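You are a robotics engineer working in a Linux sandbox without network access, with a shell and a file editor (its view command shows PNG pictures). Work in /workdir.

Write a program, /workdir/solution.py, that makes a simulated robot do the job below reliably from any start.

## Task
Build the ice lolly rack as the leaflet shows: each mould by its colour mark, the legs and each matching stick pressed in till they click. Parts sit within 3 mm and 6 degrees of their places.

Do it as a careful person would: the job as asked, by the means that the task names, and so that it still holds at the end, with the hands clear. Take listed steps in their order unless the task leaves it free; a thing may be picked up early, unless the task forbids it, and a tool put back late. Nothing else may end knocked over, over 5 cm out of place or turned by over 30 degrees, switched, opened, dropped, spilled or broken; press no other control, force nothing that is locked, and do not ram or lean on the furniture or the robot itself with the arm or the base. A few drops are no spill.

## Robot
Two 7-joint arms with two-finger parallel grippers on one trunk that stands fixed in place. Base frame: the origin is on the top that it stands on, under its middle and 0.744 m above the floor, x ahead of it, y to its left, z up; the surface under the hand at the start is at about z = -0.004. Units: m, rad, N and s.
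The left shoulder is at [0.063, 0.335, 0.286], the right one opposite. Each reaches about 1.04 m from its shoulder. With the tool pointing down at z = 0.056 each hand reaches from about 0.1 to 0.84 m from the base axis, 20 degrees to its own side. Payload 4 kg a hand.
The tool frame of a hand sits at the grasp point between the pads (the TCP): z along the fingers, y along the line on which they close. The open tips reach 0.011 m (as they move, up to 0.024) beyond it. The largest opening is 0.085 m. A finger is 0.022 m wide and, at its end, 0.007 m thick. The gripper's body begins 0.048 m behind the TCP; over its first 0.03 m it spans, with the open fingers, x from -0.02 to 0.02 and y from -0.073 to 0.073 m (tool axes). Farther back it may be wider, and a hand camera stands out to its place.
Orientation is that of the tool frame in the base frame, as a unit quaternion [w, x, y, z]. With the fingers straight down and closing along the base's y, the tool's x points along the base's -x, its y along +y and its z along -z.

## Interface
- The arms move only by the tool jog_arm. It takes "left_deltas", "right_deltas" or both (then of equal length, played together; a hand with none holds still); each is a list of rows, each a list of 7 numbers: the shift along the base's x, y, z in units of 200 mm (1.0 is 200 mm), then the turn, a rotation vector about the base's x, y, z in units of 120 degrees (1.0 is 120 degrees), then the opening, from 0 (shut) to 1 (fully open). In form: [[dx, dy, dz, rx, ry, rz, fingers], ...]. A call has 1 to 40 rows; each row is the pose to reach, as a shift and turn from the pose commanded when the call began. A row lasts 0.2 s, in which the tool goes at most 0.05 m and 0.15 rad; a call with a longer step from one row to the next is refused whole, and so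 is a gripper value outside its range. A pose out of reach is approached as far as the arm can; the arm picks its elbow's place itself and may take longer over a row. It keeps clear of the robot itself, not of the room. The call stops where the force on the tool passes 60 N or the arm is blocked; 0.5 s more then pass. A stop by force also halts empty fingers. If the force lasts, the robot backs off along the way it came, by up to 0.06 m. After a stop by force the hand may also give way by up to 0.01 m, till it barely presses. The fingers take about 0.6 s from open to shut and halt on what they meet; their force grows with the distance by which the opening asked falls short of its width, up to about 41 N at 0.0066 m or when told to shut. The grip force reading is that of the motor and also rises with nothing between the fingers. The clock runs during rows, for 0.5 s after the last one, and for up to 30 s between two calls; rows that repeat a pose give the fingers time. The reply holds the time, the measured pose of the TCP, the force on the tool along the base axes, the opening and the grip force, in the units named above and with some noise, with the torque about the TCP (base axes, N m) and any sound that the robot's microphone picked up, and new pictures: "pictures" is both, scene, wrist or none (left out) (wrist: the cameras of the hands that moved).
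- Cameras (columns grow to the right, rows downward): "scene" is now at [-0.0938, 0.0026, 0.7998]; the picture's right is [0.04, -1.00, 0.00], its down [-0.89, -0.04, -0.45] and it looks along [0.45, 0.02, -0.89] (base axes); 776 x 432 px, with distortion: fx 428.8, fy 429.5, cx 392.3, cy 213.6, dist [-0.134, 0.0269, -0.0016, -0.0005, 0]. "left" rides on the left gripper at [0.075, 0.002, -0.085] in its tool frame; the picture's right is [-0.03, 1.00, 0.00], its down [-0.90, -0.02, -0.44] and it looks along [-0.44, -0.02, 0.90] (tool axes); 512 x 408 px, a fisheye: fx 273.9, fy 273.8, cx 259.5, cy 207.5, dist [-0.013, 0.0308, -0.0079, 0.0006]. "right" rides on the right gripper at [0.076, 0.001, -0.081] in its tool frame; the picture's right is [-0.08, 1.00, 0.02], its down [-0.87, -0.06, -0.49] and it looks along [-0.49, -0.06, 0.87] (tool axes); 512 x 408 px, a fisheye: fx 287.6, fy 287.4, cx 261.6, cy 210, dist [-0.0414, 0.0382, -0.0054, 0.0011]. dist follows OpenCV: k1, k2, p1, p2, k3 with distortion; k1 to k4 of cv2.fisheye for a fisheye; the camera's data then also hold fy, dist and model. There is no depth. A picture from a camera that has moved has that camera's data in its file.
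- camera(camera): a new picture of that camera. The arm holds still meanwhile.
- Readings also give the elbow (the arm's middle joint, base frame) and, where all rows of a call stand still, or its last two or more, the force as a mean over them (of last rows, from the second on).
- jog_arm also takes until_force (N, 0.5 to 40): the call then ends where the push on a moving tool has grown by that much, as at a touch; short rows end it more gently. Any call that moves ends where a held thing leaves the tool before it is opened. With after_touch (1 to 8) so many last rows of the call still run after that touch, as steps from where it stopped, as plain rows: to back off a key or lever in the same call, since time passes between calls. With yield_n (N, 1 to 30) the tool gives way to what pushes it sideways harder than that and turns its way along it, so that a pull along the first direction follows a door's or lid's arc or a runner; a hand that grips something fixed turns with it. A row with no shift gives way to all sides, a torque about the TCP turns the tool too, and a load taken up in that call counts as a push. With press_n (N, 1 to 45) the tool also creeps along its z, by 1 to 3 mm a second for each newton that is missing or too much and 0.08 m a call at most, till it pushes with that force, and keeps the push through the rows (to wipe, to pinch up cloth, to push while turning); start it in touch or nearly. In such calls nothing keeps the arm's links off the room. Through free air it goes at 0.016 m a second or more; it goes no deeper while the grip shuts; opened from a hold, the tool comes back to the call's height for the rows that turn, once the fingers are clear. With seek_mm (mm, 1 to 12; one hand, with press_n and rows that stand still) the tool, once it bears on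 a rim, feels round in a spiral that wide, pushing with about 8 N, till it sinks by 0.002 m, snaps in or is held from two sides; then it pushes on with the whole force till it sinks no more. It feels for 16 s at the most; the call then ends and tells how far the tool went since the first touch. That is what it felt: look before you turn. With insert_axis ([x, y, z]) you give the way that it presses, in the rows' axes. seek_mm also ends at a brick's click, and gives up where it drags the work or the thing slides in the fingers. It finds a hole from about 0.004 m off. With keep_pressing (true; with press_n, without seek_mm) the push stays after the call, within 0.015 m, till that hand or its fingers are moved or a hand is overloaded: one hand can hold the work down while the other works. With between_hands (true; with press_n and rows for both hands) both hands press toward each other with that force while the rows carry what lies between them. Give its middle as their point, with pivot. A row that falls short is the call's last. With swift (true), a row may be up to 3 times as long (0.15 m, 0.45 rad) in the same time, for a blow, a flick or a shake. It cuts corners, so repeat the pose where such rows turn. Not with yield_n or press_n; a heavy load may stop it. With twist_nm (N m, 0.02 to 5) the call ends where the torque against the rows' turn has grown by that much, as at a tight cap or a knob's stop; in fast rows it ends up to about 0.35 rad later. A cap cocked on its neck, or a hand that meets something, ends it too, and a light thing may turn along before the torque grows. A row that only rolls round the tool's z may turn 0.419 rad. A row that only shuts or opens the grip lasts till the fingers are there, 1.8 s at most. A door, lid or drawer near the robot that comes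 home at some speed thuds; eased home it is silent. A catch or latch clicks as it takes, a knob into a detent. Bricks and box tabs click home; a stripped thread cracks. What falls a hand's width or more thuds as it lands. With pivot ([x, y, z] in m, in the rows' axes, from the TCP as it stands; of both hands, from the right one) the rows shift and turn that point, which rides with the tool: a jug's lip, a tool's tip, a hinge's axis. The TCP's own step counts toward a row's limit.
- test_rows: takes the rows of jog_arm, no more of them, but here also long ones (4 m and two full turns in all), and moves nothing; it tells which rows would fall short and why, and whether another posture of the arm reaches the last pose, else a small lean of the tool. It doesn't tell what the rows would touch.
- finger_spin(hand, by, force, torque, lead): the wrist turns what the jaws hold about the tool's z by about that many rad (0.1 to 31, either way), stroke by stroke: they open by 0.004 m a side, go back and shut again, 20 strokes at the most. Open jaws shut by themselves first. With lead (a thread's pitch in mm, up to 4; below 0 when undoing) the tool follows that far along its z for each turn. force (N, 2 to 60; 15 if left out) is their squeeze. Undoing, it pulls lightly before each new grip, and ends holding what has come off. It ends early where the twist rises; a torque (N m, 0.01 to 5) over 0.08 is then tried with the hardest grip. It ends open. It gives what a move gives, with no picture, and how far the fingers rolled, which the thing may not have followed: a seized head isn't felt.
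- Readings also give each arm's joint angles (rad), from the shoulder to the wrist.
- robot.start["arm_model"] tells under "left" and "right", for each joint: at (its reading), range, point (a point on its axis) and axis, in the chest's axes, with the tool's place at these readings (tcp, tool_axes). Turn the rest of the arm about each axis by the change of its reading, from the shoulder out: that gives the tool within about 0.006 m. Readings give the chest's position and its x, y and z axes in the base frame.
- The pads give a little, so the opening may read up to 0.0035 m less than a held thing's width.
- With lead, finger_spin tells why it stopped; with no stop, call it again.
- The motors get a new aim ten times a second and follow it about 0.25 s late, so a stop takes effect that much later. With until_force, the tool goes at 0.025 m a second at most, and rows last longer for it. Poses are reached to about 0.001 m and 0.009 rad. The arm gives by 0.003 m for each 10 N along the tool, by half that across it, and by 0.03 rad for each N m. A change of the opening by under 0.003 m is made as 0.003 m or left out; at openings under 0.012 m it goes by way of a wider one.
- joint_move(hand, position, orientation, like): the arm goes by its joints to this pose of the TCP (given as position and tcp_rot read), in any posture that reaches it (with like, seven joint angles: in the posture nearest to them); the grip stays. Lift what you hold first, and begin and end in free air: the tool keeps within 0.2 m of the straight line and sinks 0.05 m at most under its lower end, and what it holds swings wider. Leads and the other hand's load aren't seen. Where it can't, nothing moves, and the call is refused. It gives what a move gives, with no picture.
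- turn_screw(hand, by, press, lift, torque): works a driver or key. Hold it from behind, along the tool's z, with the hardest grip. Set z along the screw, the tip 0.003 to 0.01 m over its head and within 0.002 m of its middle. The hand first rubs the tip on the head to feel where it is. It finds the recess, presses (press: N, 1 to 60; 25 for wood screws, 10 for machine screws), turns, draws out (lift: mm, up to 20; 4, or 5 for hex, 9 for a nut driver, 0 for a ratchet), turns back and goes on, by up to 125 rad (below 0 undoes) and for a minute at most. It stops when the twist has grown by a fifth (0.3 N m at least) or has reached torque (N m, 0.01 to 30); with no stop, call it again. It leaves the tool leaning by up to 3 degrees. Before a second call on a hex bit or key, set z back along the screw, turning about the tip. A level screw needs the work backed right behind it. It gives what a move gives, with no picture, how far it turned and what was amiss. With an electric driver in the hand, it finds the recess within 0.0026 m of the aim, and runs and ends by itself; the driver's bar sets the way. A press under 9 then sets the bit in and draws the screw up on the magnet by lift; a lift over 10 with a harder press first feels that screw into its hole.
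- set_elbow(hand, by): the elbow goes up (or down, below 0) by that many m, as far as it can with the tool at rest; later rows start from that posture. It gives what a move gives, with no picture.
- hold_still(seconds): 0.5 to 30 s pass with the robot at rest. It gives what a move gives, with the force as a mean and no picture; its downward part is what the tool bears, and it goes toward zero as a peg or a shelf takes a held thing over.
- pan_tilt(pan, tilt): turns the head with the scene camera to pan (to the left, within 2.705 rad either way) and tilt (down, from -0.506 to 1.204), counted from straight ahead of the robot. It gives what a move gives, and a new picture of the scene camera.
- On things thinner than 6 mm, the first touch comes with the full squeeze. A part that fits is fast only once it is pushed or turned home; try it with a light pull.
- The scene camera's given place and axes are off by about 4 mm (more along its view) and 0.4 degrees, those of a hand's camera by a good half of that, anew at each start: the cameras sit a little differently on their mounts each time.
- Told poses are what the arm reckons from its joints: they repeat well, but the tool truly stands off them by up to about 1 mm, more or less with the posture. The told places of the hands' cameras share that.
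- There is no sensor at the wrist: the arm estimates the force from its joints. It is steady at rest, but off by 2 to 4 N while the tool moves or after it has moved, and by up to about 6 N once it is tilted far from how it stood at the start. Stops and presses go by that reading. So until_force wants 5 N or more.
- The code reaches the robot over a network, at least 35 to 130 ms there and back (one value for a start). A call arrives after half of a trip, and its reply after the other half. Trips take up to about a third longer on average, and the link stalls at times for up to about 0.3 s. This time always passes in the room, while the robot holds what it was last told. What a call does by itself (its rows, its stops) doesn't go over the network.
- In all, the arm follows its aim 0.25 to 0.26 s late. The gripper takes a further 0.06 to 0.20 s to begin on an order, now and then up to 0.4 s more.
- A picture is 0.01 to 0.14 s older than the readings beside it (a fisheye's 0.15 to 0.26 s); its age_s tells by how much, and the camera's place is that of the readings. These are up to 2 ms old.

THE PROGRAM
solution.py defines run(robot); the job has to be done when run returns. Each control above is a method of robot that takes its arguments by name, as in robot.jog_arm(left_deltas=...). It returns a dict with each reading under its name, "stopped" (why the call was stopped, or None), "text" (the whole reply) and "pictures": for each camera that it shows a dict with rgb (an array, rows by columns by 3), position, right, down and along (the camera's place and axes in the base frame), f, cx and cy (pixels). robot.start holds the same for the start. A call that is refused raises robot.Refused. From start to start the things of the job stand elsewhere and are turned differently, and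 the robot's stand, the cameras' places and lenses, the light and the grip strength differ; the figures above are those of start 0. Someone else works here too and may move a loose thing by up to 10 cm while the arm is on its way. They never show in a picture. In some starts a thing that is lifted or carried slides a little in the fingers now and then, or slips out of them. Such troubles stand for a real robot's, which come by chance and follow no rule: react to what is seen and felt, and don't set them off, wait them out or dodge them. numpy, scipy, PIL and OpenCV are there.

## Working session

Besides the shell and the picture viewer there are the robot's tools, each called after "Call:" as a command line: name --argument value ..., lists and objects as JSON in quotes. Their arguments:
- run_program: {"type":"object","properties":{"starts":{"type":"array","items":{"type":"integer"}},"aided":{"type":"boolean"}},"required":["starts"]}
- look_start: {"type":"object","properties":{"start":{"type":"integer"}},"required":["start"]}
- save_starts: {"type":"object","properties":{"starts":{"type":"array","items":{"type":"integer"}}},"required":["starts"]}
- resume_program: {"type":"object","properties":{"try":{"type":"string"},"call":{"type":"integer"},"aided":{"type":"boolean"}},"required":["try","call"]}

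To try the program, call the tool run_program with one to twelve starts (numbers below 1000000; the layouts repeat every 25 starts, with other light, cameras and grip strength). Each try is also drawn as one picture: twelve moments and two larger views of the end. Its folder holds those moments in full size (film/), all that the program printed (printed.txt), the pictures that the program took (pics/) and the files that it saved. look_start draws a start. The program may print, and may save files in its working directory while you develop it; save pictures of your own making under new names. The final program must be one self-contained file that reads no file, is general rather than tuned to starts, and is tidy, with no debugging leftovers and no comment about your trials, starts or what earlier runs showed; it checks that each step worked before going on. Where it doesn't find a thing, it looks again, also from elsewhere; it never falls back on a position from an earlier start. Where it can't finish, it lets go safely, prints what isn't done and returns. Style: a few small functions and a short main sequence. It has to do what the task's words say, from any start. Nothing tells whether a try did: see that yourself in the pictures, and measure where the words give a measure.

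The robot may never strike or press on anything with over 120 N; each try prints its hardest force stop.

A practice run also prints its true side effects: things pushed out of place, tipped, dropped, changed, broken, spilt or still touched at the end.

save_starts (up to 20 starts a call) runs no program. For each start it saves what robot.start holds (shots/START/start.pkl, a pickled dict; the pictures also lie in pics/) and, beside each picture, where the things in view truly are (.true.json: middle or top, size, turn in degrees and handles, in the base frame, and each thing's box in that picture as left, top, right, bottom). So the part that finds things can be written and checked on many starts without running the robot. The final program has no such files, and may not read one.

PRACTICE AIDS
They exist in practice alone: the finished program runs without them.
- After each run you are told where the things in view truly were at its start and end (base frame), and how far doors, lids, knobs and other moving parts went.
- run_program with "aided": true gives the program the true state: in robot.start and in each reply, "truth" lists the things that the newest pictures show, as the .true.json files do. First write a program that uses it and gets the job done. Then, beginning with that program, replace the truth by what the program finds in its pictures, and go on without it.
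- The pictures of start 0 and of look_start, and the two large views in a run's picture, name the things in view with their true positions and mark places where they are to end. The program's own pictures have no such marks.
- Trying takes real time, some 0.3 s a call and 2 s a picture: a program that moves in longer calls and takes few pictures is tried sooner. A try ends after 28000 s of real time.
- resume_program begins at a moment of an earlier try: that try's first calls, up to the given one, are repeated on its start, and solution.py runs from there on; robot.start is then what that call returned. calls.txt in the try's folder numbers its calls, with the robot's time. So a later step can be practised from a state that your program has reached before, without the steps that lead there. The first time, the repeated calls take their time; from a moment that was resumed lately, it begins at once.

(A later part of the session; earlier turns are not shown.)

Call:
run_program --starts '[700,708,715,723,719,704,707,713,714,720,722,724]' --aided true

```text
start 700: the program ran to its end; ended at 2073 s after 1002 calls; force stops 0; side effects: none; picture: runs/032_start700/film.png
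truly, at the start (base frame, m): rack plate middle [0.238, -0.272, 0.025], turned -77.0 degrees; red mould middle [0.574, -0.317, 0.05], turned -77.0 degrees; orange mould middle [0.43, -0.391, 0.055], turned -86.0 degrees; yellow mould middle [0.533, -0.517, 0.05], turned -34.0 degrees; green mould middle [0.423, -0.328, 0.055], turned 97.0 degrees; teal mould middle [0.463, -0.529, 0.05], turned -60.0 degrees; blue mould middle [0.587, -0.429, 0.05], turned -173.0 degrees; purple mould middle [0.415, -0.264, 0.055], turned 97.0 degrees; pink mould middle [0.498, -0.254, 0.055], turned 85.0 degrees; rack leg middle [0.25, 0.257, 0.054], turned 26.0 degrees; rack leg middle [0.244, 0.188, 0.054], turned 96.0 degrees; red stick middle [0.365, 0.201, 0.066], turned -66.0 degrees; orange stick middle [0.467, 0.065, 0.011], turned -29.0 degrees; yellow stick middle [0.458, 0.343, 0.022], turned -168.0 degrees; green stick middle [0.448, 0.211, 0.066], turned -78.0 degrees; teal stick middle [0.358, 0.264, 0.066], turned 97.0 degrees
truly, at the end (base frame, m): rack plate middle [0.345, -0.078, 0.111], turned -83.0 degrees; red mould middle [0.298, 0.001, 0.069], turned -82.0 degrees; orange mould middle [0.304, -0.054, 0.069], turned -82.0 degrees; yellow mould middle [0.311, -0.11, 0.069], turned -83.0 degrees; green mould middle [0.317, -0.165, 0.069], turned 96.0 degrees; teal mould middle [0.375, 0.011, 0.069], turned -83.0 degrees; blue mould middle [0.381, -0.046, 0.069], turned -83.0 degrees; purple mould middle [0.387, -0.1, 0.069], turned 97.0 degrees; pink mould middle [0.395, -0.157, 0.069], turned 97.0 degrees; rack leg middle [0.359, -0.198, 0.056], turned 97.0 degrees; rack leg middle [0.331, 0.044, 0.056], turned 97.0 degrees; red stick middle [0.299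, 0.001, 0.112], turned -82.0 degrees; orange stick middle [0.305, -0.054, 0.112], turned 99.0 degrees; yellow stick middle [0.312, -0.11, 0.112], turned 97.0 degrees; green stick middle [0.317, -0.165, 0.112], turned -84.0 degrees; teal stick middle [0.375, 0.011, 0.112], turned 97.0 degrees

start 708: the program ran to its end; ended at 1750 s after 845 calls; force stops 0; side effects: none; picture: runs/032_start708/film.png
truly, at the start (base frame, m): rack plate middle [0.185, -0.135, 0.027], turned 6.0 degrees; red mould middle [0.48, -0.158, 0.054], turned -91.0 degrees; orange mould middle [0.398, -0.159, 0.054], turned -97.0 degrees; yellow mould middle [0.482, -0.283, 0.054], turned 91.0 degrees; green mould middle [0.397, -0.097, 0.054], turned -89.0 degrees; teal mould middle [0.401, -0.285, 0.054], turned 91.0 degrees; blue mould middle [0.547, -0.178, 0.049], turned -87.0 degrees; purple mould middle [0.399, -0.222, 0.054], turned 86.0 degrees; pink mould middle [0.483, 0.021, 0.049], turned 123.0 degrees; rack leg middle [0.261, 0.468, 0.054], turned -2.0 degrees; rack leg middle [0.263, 0.364, 0.054], turned -130.0 degrees; red stick middle [0.372, 0.449, 0.065], turned 111.0 degrees; orange stick middle [0.426, 0.284, 0.065], turned 111.0 degrees; yellow stick middle [0.415, 0.596, 0.016], turned 158.0 degrees; green stick middle [0.375, 0.386, 0.065], turned -70.0 degrees; teal stick middle [0.512, 0.402, 0.016], turned -3.0 degrees
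truly, at the end (base frame, m): rack plate middle [0.348, 0.098, 0.109], turned -89.0 degrees; red mould middle [0.309, 0.18, 0.068], turned -89.0 degrees; orange mould middle [0.31, 0.124, 0.068], turned -89.0 degrees; yellow mould middle [0.31, 0.069, 0.068], turned 91.0 degrees; green mould middle [0.311, 0.016, 0.068], turned -89.0 degrees; teal mould middle [0.384, 0.18, 0.068], turned 91.0 degrees; blue mould middle [0.385, 0.125, 0.068], turned -89.0 degrees; purple mould middle [0.387, 0.071, 0.068], turned 91.0 degrees; pink mould middle [0.388, 0.016, 0.068], turned 91.0 degrees; rack leg middle [0.345, 0.218, 0.055], turned -89.0 degrees; rack leg middle [0.349, -0.021, 0.055], turned -89.0 degrees; red stick middle [0.31, 0.18, 0.11], turned 91.0 degrees; orange stick middle [0.311, 0.124, 0.11], turned 91.0 degrees; yellow stick middle [0.311, 0.069, 0.11], turned 91.0 degrees; green stick middle [0.312, 0.016, 0.11], turned -89.0 degrees; teal stick middle [0.385, 0.18, 0.111], turned 91.0 degrees

start 715: the program ran to its end; ended at 1386 s after 695 calls; force stops 0; side effects: none; picture: runs/032_start715/film.png
truly, at the start (base frame, m): rack plate middle [0.227, -0.137, 0.024], turned -155.0 degrees; red mould middle [0.556, -0.222, 0.046], turned 67.0 degrees; orange mould middle [0.421, -0.289, 0.051], turned 94.0 degrees; yellow mould middle [0.552, -0.357, 0.046], turned 168.0 degrees; green mould middle [0.413, -0.176, 0.051], turned -73.0 degrees; teal mould middle [0.494, -0.284, 0.051], turned -87.0 degrees; blue mould middle [0.349, -0.357, 0.051], turned 10.0 degrees; purple mould middle [0.417, -0.232, 0.051], turned 98.0 degrees; pink mould middle [0.487, -0.105, 0.046], turned 156.0 degrees; rack leg middle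 [0.255, 0.365, 0.05], turned 179.0 degrees; rack leg middle [0.271, 0.303, 0.05], turned 94.0 degrees; red stick middle [0.444, 0.381, 0.06], turned 94.0 degrees; orange stick middle [0.455, 0.176, 0.017], turned -141.0 degrees; yellow stick middle [0.495, 0.443, 0.017], turned -1.0 degrees; green stick middle [0.375, 0.32, 0.06], turned -105.0 degrees; teal stick middle [0.448, 0.324, 0.06], turned -74.0 degrees
truly, at the end (base frame, m): rack plate middle [0.215, -0.141, 0.023], turned -153.0 degrees; red mould middle [0.556, -0.222, 0.046], turned 67.0 degrees; orange mould middle [0.421, -0.289, 0.051], turned 94.0 degrees; yellow mould middle [0.552, -0.357, 0.046], turned 168.0 degrees; green mould middle [0.413, -0.176, 0.051], turned -73.0 degrees; teal mould middle [0.494, -0.284, 0.051], turned -87.0 degrees; blue mould middle [0.349, -0.357, 0.051], turned 10.0 degrees; purple mould middle [0.417, -0.232, 0.051], turned 98.0 degrees; pink mould middle [0.487, -0.105, 0.046], turned 156.0 degrees; rack leg middle [0.223, 0.575, 0.046], turned 144.0 degrees; rack leg middle [0.337, 0.148, 0.051], turned -86.0 degrees; red stick middle [0.444, 0.381, 0.06], turned 94.0 degrees; orange stick middle [0.339, 0.567, 0.017], turned 40.0 degrees; yellow stick middle [0.495, 0.443, 0.017], turned -1.0 degrees; green stick middle [0.375, 0.32, 0.06], turned -105.0 degrees; teal stick middle [0.448, 0.324, 0.06], turned -74.0 degrees

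start 723: the program ran to its end; ended at 1606 s after 814 calls; force stops 0; side effects: none; picture: runs/032_start723/film.png
truly, at the start (base frame, m): rack plate middle [0.235, -0.467, 0.022], turned -100.0 degrees; red mould middle [0.375, -0.419, 0.049], turned 99.0 degrees; orange mould middle [0.453, -0.359, 0.049], turned -91.0 degrees; yellow mould middle [0.519, -0.447, 0.044], turned 109.0 degrees; green mould middle [0.375, -0.359, 0.049], turned -90.0 degrees; teal mould middle [0.375, -0.479, 0.049], turned 90.0 degrees; blue mould middle [0.453, -0.419, 0.049], turned 90.0 degrees; purple mould middle [0.375, -0.299, 0.049], turned -90.0 degrees; pink mould middle [0.464, -0.212, 0.044], turned 120.0 degrees; rack leg middle [0.232, 0.261, 0.048], turned -29.0 degrees; rack leg middle [0.25, 0.184, 0.048], turned 174.0 degrees; red stick middle [0.358, 0.209, 0.059], turned 92.0 degrees; orange stick middle [0.438, 0.153, 0.059], turned 93.0 degrees; yellow stick middle [0.431, 0.332, 0.059], turned 111.0 degrees; green stick middle [0.433, 0.272, 0.059], turned 106.0 degrees; teal stick middle [0.436, 0.212, 0.059], turned 83.0 degrees
truly, at the end (base frame, m): rack plate middle [0.318, -0.068, 0.101], turned -88.0 degrees; red mould middle [0.28, 0.01, 0.062], turned 92.0 degrees; orange mould middle [0.281, -0.043, 0.062], turned -88.0 degrees; yellow mould middle [0.283, -0.095, 0.062], turned 92.0 degrees; green mould middle [0.285, -0.148, 0.062], turned -88.0 degrees; teal mould middle [0.352, 0.012, 0.062], turned 92.0 degrees; blue mould middle [0.353, -0.04, 0.062], turned 92.0 degrees; purple mould middle [0.356, -0.092, 0.062], turned -87.0 degrees; pink mould middle [0.357, -0.144, 0.062], turned 92.0 degrees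; rack leg middle [0.313, 0.046, 0.049], turned -88.0 degrees; rack leg middle [0.323, -0.183, 0.049], turned -88.0 degrees; red stick middle [0.28, 0.01, 0.102], turned 92.0 degrees; orange stick middle [0.282, -0.043, 0.102], turned 92.0 degrees; yellow stick middle [0.284, -0.095, 0.102], turned 92.0 degrees; green stick middle [0.286, -0.148, 0.102], turned 92.0 degrees; teal stick middle [0.353, 0.012, 0.103], turned 92.0 degrees

start 719: the program ran to its end; ended at 1706 s after 853 calls; force stops 0; side effects: none; picture: runs/032_start719/film.png
truly, at the start (base frame, m): rack plate middle [0.201, -0.083, 0.022], turned 58.0 degrees; red mould middle [0.402, -0.086, 0.051], turned 77.0 degrees; orange mould middle [0.397, -0.214, 0.051], turned 88.0 degrees; yellow mould middle [0.481, -0.217, 0.051], turned 78.0 degrees; green mould middle [0.478, -0.281, 0.051], turned 88.0 degrees; teal mould middle [0.395, -0.278, 0.051], turned 88.0 degrees; blue mould middle [0.483, -0.153, 0.051], turned -92.0 degrees; purple mould middle [0.4, -0.15, 0.051], turned 88.0 degrees; pink mould middle [0.503, 0.026, 0.045], turned 8.0 degrees; rack leg middle [0.305, 0.504, 0.05], turned 84.0 degrees; rack leg middle [0.303, 0.41, 0.05], turned 13.0 degrees; red stick middle [0.428, 0.472, 0.061], turned 102.0 degrees; orange stick middle [0.509, 0.405, 0.061], turned -92.0 degrees; yellow stick middle [0.578, 0.556, 0.012], turned 4.0 degrees; green stick middle [0.426, 0.408, 0.061], turned -111.0 degrees; teal stick middle [0.501, 0.297, 0.061], turned 93.0 degrees
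truly, at the end (base frame, m): rack plate middle [0.363, 0.137, 0.107], turned -2.0 degrees; red mould middle [0.279, 0.101, 0.065], turned 178.0 degrees; orange mould middle [0.334, 0.1, 0.065], turned 178.0 degrees; yellow mould middle [0.389, 0.097, 0.065], turned 178.0 degrees; green mould middle [0.446, 0.096, 0.065], turned 178.0 degrees; teal mould middle [0.28, 0.179, 0.065], turned 178.0 degrees; blue mould middle [0.336, 0.177, 0.065], turned -2.0 degrees; purple mould middle [0.391, 0.175, 0.065], turned 178.0 degrees; pink mould middle [0.448, 0.173, 0.065], turned 178.0 degrees; rack leg middle [0.24, 0.141, 0.052], turned -2.0 degrees; rack leg middle [0.484, 0.132, 0.052], turned 178.0 degrees; red stick middle [0.279, 0.101, 0.108], turned -2.0 degrees; orange stick middle [0.334, 0.1, 0.109], turned 178.0 degrees; yellow stick middle [0.389, 0.097, 0.108], turned 179.0 degrees; green stick middle [0.446, 0.095, 0.109], turned 178.0 degrees; teal stick middle [0.28, 0.179, 0.108], turned -1.0 degrees

start 704: the program ran to its end; ended at 1609 s after 795 calls; force stops 0; side effects: none; picture: runs/032_start704/film.png
truly, at the start (base frame, m): rack plate middle [0.292, -0.517, 0.024], turned 37.0 degrees; red mould middle [0.303, -0.251, 0.049], turned 169.0 degrees; orange mould middle [0.359, -0.333, 0.049], turned -177.0 degrees; yellow mould middle [0.483, -0.51, 0.044], turned -20.0 degrees; green mould middle [0.237, -0.326, 0.049], turned 176.0 degrees; teal mould middle [0.242, -0.247, 0.049], turned 4.0 degrees; blue mould middle [0.491, -0.397, 0.044], turned -169.0 degrees; purple mould middle [0.298, -0.329, 0.049], turned 176.0 degrees; pink mould middle [0.335, -0.445, 0.049], turned -159.0 degrees; rack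 leg middle [0.269, 0.293, 0.049], turned 83.0 degrees; rack leg middle [0.269, 0.22, 0.049], turned 5.0 degrees; red stick middle [0.454, 0.29, 0.059], turned -110.0 degrees; orange stick middle [0.445, 0.063, 0.012], turned 7.0 degrees; yellow stick middle [0.458, 0.35, 0.059], turned 103.0 degrees; green stick middle [0.376, 0.294, 0.059], turned -74.0 degrees; teal stick middle [0.451, 0.229, 0.059], turned 106.0 degrees
truly, at the end (base frame, m): rack plate middle [0.314, -0.052, 0.102], turned -94.0 degrees; red mould middle [0.283, 0.029, 0.063], turned 86.0 degrees; orange mould middle [0.28, -0.023, 0.063], turned -93.0 degrees; yellow mould middle [0.276, -0.076, 0.063], turned 86.0 degrees; green mould middle [0.272, -0.128, 0.063], turned 86.0 degrees; teal mould middle [0.356, 0.024, 0.063], turned -93.0 degrees; blue mould middle [0.353, -0.028, 0.063], turned -92.0 degrees; purple mould middle [0.349, -0.081, 0.063], turned 87.0 degrees; pink mould middle [0.345, -0.133, 0.063], turned 88.0 degrees; rack leg middle [0.32, 0.065, 0.05], turned 86.0 degrees; rack leg middle [0.306, -0.167, 0.05], turned 86.0 degrees; red stick middle [0.283, 0.029, 0.104], turned -93.0 degrees; orange stick middle [0.28, -0.023, 0.103], turned 88.0 degrees; yellow stick middle [0.276, -0.076, 0.103], turned 86.0 degrees; green stick middle [0.273, -0.129, 0.103], turned -94.0 degrees; teal stick middle [0.356, 0.024, 0.103], turned 87.0 degrees

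start 707: the program ran to its end; ended at 1815 s after 875 calls; force stops 0; side effects: none; picture: runs/032_start707/film.png
truly, at the start (base frame, m): rack plate middle [0.231, -0.16, 0.025], turned 45.0 degrees; red mould middle [0.603, -0.174, 0.045], turned 108.0 degrees; orange mould middle [0.496, -0.093, 0.05], turned -85.0 degrees; yellow mould middle [0.575, -0.228, 0.045], turned -82.0 degrees; green mould middle [0.428, -0.154, 0.05], turned 95.0 degrees; teal mould middle [0.395, -0.344, 0.045], turned -76.0 degrees; blue mould middle [0.424, -0.099, 0.05], turned -87.0 degrees; purple mould middle [0.504, -0.204, 0.05], turned -85.0 degrees; pink mould middle [0.433, -0.209, 0.05], turned -85.0 degrees; rack leg middle [0.27, 0.455, 0.049], turned 137.0 degrees; rack leg middle [0.271, 0.399, 0.049], turned 108.0 degrees; red stick middle [0.378, 0.399, 0.059], turned -99.0 degrees; orange stick middle [0.484, 0.27, 0.016], turned -41.0 degrees; yellow stick middle [0.514, 0.545, 0.016], turned -98.0 degrees; green stick middle [0.373, 0.453, 0.059], turned 95.0 degrees; teal stick middle [0.369, 0.508, 0.059], turned 76.0 degrees
truly, at the end (base frame, m): rack plate middle [0.354, 0.119, 0.098], turned -86.0 degrees; red mould middle [0.316, 0.188, 0.062], turned 95.0 degrees; orange mould middle [0.319, 0.14, 0.062], turned -86.0 degrees; yellow mould middle [0.323, 0.092, 0.062], turned -86.0 degrees; green mould middle [0.327, 0.044, 0.062], turned 95.0 degrees; teal mould middle [0.381, 0.193, 0.062], turned -85.0 degrees; blue mould middle [0.386, 0.145, 0.062], turned -86.0 degrees; purple mould middle [0.389, 0.097, 0.062], turned -86.0 degrees; pink mould middle [0.393, 0.05, 0.062], turned -85.0 degrees; rack leg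 middle [0.345, 0.224, 0.051], turned 94.0 degrees; rack leg middle [0.361, 0.014, 0.051], turned 95.0 degrees; red stick middle [0.316, 0.188, 0.099], turned -85.0 degrees; orange stick middle [0.319, 0.14, 0.099], turned 94.0 degrees; yellow stick middle [0.323, 0.092, 0.099], turned 95.0 degrees; green stick middle [0.328, 0.044, 0.099], turned 95.0 degrees; teal stick middle [0.382, 0.193, 0.1], turned 95.0 degrees

start 713: the program ran to its end; ended at 1978 s after 952 calls; force stops 0; side effects: none; picture: runs/032_start713/film.png
truly, at the start (base frame, m): rack plate middle [0.05, -0.576, 0.03], turned 149.0 degrees; red mould middle [0.304, -0.648, 0.056], turned -107.0 degrees; orange mould middle [0.227, -0.632, 0.056], turned 78.0 degrees; yellow mould middle [0.402, -0.669, 0.05], turned -7.0 degrees; green mould middle [0.303, -0.402, 0.05], turned -93.0 degrees; teal mould middle [0.317, -0.589, 0.056], turned -102.0 degrees; blue mould middle [0.215, -0.691, 0.056], turned 78.0 degrees; purple mould middle [0.24, -0.573, 0.056], turned 78.0 degrees; pink mould middle [0.385, -0.389, 0.05], turned 117.0 degrees; rack leg middle [0.187, 0.155, 0.055], turned 17.0 degrees; rack leg middle [0.188, 0.084, 0.055], turned 96.0 degrees; red stick middle [0.304, 0.071, 0.066], turned 89.0 degrees; orange stick middle [0.4, -0.035, 0.067], turned 154.0 degrees; yellow stick middle [0.423, 0.214, 0.027], turned -158.0 degrees; green stick middle [0.306, 0.132, 0.066], turned -111.0 degrees; teal stick middle [0.457, 0.106, 0.015], turned 3.0 degrees
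truly, at the end (base frame, m): rack plate middle [0.252, -0.237, 0.108], turned -95.0 degrees; red mould middle [0.224, -0.154, 0.069], turned -96.0 degrees; orange mould middle [0.217, -0.208, 0.069], turned 85.0 degrees; yellow mould middle [0.214, -0.259, 0.069], turned 85.0 degrees; green mould middle [0.209, -0.311, 0.069], turned -96.0 degrees; teal mould middle [0.296, -0.161, 0.069], turned -96.0 degrees; blue mould middle [0.29, -0.214, 0.069], turned 84.0 degrees; purple mould middle [0.285, -0.266, 0.069], turned 84.0 degrees; pink mould middle [0.281, -0.318, 0.069], turned 84.0 degrees; rack leg middle [0.262, -0.123, 0.056], turned 85.0 degrees; rack leg middle [0.241, -0.352, 0.056], turned -96.0 degrees; red stick middle [0.224, -0.155, 0.109], turned 85.0 degrees; orange stick middle [0.218, -0.208, 0.11], turned -94.0 degrees; yellow stick middle [0.214, -0.259, 0.11], turned 85.0 degrees; green stick middle [0.209, -0.311, 0.109], turned -96.0 degrees; teal stick middle [0.297, -0.161, 0.109], turned 84.0 degrees

start 714: the program ran to its end; ended at 1946 s after 958 calls; force stops 0; side effects: none; picture: runs/032_start714/film.png
truly, at the start (base frame, m): rack plate middle [0.199, -0.077, 0.024], turned 93.0 degrees; red mould middle [0.428, -0.252, 0.052], turned 82.0 degrees; orange mould middle [0.31, -0.127, 0.052], turned -172.0 degrees; yellow mould middle [0.357, -0.18, 0.052], turned -98.0 degrees; green mould middle [0.437, -0.192, 0.052], turned 82.0 degrees; teal mould middle [0.419, -0.313, 0.052], turned -100.0 degrees; blue mould middle [0.349, -0.241, 0.052], turned -98.0 degrees; purple mould middle [0.34, -0.302, 0.052], turned 72.0 degrees; pink mould middle [0.453, -0.03, 0.047], turned -63.0 degrees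; rack leg middle [0.332, 0.487, 0.052], turned 157.0 degrees; rack leg middle [0.318, 0.395, 0.052], turned 146.0 degrees; red stick middle [0.436, 0.461, 0.063], turned -94.0 degrees; orange stick middle [0.502, 0.101, 0.015], turned 87.0 degrees; yellow stick middle [0.558, 0.589, 0.018], turned 31.0 degrees; green stick middle [0.43, 0.4, 0.063], turned -89.0 degrees; teal stick middle [0.546, 0.382, 0.021], turned -10.0 degrees
truly, at the end (base frame, m): rack plate middle [0.32, 0.094, 0.106], turned -86.0 degrees; red mould middle [0.277, 0.17, 0.066], turned 94.0 degrees; orange mould middle [0.281, 0.117, 0.066], turned 94.0 degrees; yellow mould middle [0.284, 0.064, 0.066], turned -86.0 degrees; green mould middle [0.289, 0.011, 0.066], turned 94.0 degrees; teal mould middle [0.351, 0.176, 0.066], turned -86.0 degrees; blue mould middle [0.355, 0.123, 0.066], turned -86.0 degrees; purple mould middle [0.358, 0.069, 0.066], turned 94.0 degrees; pink mould middle [0.362, 0.016, 0.066], turned -85.0 degrees; rack leg middle [0.312, 0.211, 0.053], turned 94.0 degrees; rack leg middle [0.328, -0.023, 0.053], turned 94.0 degrees; red stick middle [0.278, 0.17, 0.107], turned -86.0 degrees; orange stick middle [0.281, 0.117, 0.108], turned 95.0 degrees; yellow stick middle [0.285, 0.064, 0.107], turned 94.0 degrees; green stick middle [0.289, 0.011, 0.107], turned -86.0 degrees; teal stick middle [0.352, 0.176, 0.108], turned 94.0 degrees

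start 720: the program ran to its end; ended at 430 s after 196 calls; force stops 0; side effects: none; picture: runs/032_start720/film.png
truly, at the start (base frame, m): rack plate middle [0.086, -0.549, 0.028], turned 90.0 degrees; red mould middle [0.404, -0.542, 0.047], turned -117.0 degrees; orange mould middle [0.264, -0.54, 0.052], turned -91.0 degrees; yellow mould middle [0.331, -0.723, 0.047], turned 56.0 degrees; green mould middle [0.324, -0.418, 0.047], turned 87.0 degrees; teal mould middle [0.262, -0.655, 0.052], turned 89.0 degrees; blue mould middle [0.337, -0.599, 0.052], turned 94.0 degrees; purple mould middle [0.263, -0.597, 0.052], turned -91.0 degrees; pink mould middle [0.34, -0.484, 0.052], turned 77.0 degrees; rack leg middle [0.19, 0.099, 0.051], turned 86.0 degrees; rack leg middle [0.196, -0.011, 0.051], turned -15.0 degrees; red stick middle [0.299, 0.0, 0.061], turned 97.0 degrees; orange stick middle [0.305, 0.056, 0.061], turned -88.0 degrees; yellow stick middle [0.45, 0.194, 0.017], turned -86.0 degrees; green stick middle [0.367, -0.065, 0.061], turned -96.0 degrees; teal stick middle [0.449, 0.008, 0.013], turned -2.0 degrees
truly, at the end (base frame, m): rack plate middle [0.086, -0.549, 0.028], turned 90.0 degrees; red mould middle [0.404, -0.542, 0.047], turned -117.0 degrees; orange mould middle [0.264, -0.54, 0.052], turned -91.0 degrees; yellow mould middle [0.331, -0.723, 0.047], turned 56.0 degrees; green mould middle [0.324, -0.418, 0.047], turned 87.0 degrees; teal mould middle [0.262, -0.655, 0.052], turned 89.0 degrees; blue mould middle [0.337, -0.599, 0.052], turned 94.0 degrees; purple mould middle [0.263, -0.597, 0.052], turned -91.0 degrees; pink mould middle [0.34, -0.484, 0.052], turned 77.0 degrees; rack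 leg middle [0.19, 0.099, 0.051], turned 86.0 degrees; rack leg middle [0.216, -0.341, 0.019], turned -96.0 degrees; red stick middle [0.299, 0.0, 0.061], turned 97.0 degrees; orange stick middle [0.305, 0.056, 0.061], turned -88.0 degrees; yellow stick middle [0.45, 0.194, 0.017], turned -86.0 degrees; green stick middle [0.367, -0.065, 0.061], turned -96.0 degrees; teal stick middle [0.449, 0.008, 0.013], turned -2.0 degrees

start 722: the program ran to its end; ended at 2000 s after 970 calls; force stops 0; side effects: none; picture: runs/032_start722/film.png
truly, at the start (base frame, m): rack plate middle [0.139, -0.161, 0.028], turned -10.0 degrees; red mould middle [0.499, -0.158, 0.049], turned -173.0 degrees; orange mould middle [0.345, -0.107, 0.054], turned 100.0 degrees; yellow mould middle [0.504, -0.315, 0.049], turned -2.0 degrees; green mould middle [0.347, -0.17, 0.054], turned 102.0 degrees; teal mould middle [0.349, -0.233, 0.054], turned -97.0 degrees; blue mould middle [0.431, -0.231, 0.054], turned 92.0 degrees; purple mould middle [0.35, -0.296, 0.054], turned 92.0 degrees; pink mould middle [0.436, -0.033, 0.049], turned -82.0 degrees; rack leg middle [0.204, 0.467, 0.054], turned -166.0 degrees; rack leg middle [0.219, 0.377, 0.054], turned 92.0 degrees; red stick middle [0.419, 0.393, 0.065], turned -102.0 degrees; orange stick middle [0.334, 0.454, 0.065], turned -79.0 degrees; yellow stick middle [0.369, 0.601, 0.016], turned 169.0 degrees; green stick middle [0.336, 0.391, 0.065], turned -88.0 degrees; teal stick middle [0.421, 0.33, 0.065], turned -79.0 degrees
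truly, at the end (base frame, m): rack plate middle [0.292, 0.116, 0.11], turned -88.0 degrees; red mould middle [0.252, 0.196, 0.068], turned 92.0 degrees; orange mould middle [0.254, 0.143, 0.068], turned 92.0 degrees; yellow mould middle [0.255, 0.087, 0.068], turned -88.0 degrees; green mould middle [0.258, 0.033, 0.068], turned 93.0 degrees; teal mould middle [0.327, 0.2, 0.068], turned -88.0 degrees; blue mould middle [0.33, 0.145, 0.068], turned 92.0 degrees; purple mould middle [0.332, 0.09, 0.068], turned 92.0 degrees; pink mould middle [0.333, 0.034, 0.068], turned -87.0 degrees; rack leg middle [0.288, 0.237, 0.055], turned 92.0 degrees; rack leg middle [0.296, -0.005, 0.055], turned 92.0 degrees; red stick middle [0.253, 0.196, 0.111], turned -88.0 degrees; orange stick middle [0.254, 0.143, 0.111], turned -88.0 degrees; yellow stick middle [0.255, 0.087, 0.111], turned 92.0 degrees; green stick middle [0.258, 0.033, 0.111], turned -87.0 degrees; teal stick middle [0.328, 0.2, 0.111], turned -88.0 degrees

start 724: the program ran to its end; ended at 1764 s after 843 calls; force stops 0; side effects: none; picture: runs/032_start724/film.png
truly, at the start (base frame, m): rack plate middle [0.183, -0.536, 0.026], turned -138.0 degrees; red mould middle [0.541, -0.505, 0.048], turned 101.0 degrees; orange mould middle [0.392, -0.546, 0.053], turned 91.0 degrees; yellow mould middle [0.541, -0.685, 0.048], turned -87.0 degrees; green mould middle [0.39, -0.419, 0.053], turned 85.0 degrees; teal mould middle [0.445, -0.685, 0.048], turned -110.0 degrees; blue mould middle [0.474, -0.545, 0.053], turned 91.0 degrees; purple mould middle [0.391, -0.483, 0.053], turned -86.0 degrees; pink mould middle [0.472, -0.418, 0.053], turned 91.0 degrees; rack leg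 middle [0.267, 0.145, 0.053], turned 172.0 degrees; rack leg middle [0.266, 0.031, 0.053], turned 82.0 degrees; red stick middle [0.392, 0.058, 0.064], turned 89.0 degrees; orange stick middle [0.484, -0.1, 0.015], turned -144.0 degrees; yellow stick middle [0.478, 0.183, 0.064], turned -97.0 degrees; green stick middle [0.396, 0.185, 0.064], turned -80.0 degrees; teal stick middle [0.475, 0.056, 0.064], turned 79.0 degrees
truly, at the end (base frame, m): rack plate middle [0.341, -0.224, 0.108], turned -89.0 degrees; red mould middle [0.301, -0.141, 0.067], turned 91.0 degrees; orange mould middle [0.302, -0.198, 0.067], turned 91.0 degrees; yellow mould middle [0.302, -0.253, 0.067], turned -88.0 degrees; green mould middle [0.305, -0.308, 0.067], turned 91.0 degrees; teal mould middle [0.378, -0.14, 0.067], turned -89.0 degrees; blue mould middle [0.379, -0.195, 0.067], turned 91.0 degrees; purple mould middle [0.38, -0.251, 0.067], turned -89.0 degrees; pink mould middle [0.381, -0.306, 0.067], turned 91.0 degrees; rack leg middle [0.339, -0.104, 0.054], turned -89.0 degrees; rack leg middle [0.343, -0.345, 0.054], turned 91.0 degrees; red stick middle [0.301, -0.141, 0.111], turned 91.0 degrees; orange stick middle [0.303, -0.198, 0.109], turned 91.0 degrees; yellow stick middle [0.302, -0.253, 0.111], turned -88.0 degrees; green stick middle [0.306, -0.308, 0.11], turned -89.0 degrees; teal stick middle [0.379, -0.14, 0.11], turned 91.0 degrees
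```

```bash
cd /workdir && ls && wc -l p*.py
```

```text
__pycache__
_all.py
a.txt
b.txt
bak
basecases.pkl
body.py
both.sh
brief.py
build.sh
colstat.py
dd.py
debug.py
dev.py
dry.py
ds.py
e1.py
e10.py
e11.py
e12.py
e13.py
e14.py
e15.py
e16.py
e17.py
e18.py
e19.py
e2.py
e3.py
e4.py
e5.py
e6.py
e7.py
e8.py
e9.py
ed.py
ev.py
fix_ba.pkl
geo.py
gp.py
lay.txt
legcases.pkl
lg.sh
montage.py
mot.py
mv.py
off.sh
p1_core.py
p2_search.py
p3_things.py
p4_hand.py
p5_scene.py
p6_grips.py
p7_job.py
pics
res.json
res.py
res.sh
rp.py
runs
shapes0.py
shots
show.py
sl.py
solution.py
st.py
start0
sv
sv.py
t1.py
t10.py
t11.py
t12.py
t13.py
t14.py
t15.py
t16.py
t17.py
t18.py
t19.py
t2.py
t20.py
t21.py
t22.py
t23.py
t23.txt
t24.py
t25.py
t26.py
t27.py
t28.py
t29.py
t3.py
t30.py
t31.py
t32.py
t33.py
t34.py
t35.py
t36.py
t37.py
t38.py
t39.py
t4.py
t40.py
t41.py
t42.py
t43.py
t44.py
t45.py
t46.py
t47.py
t48.py
t49.py
t5.py
t50.py
t51.py
t52.py
t53.py
t6.py
t7.py
t8.py
t9.py
truth.py
v
x1.py
x2.py
xa.py
xd.py
xf.py
xl.py
xp.py
  209 p1_core.py
  269 p2_search.py
  175 p3_things.py
  212 p4_hand.py
  268 p5_scene.py
  175 p6_grips.py
  314 p7_job.py
 1622 total
```

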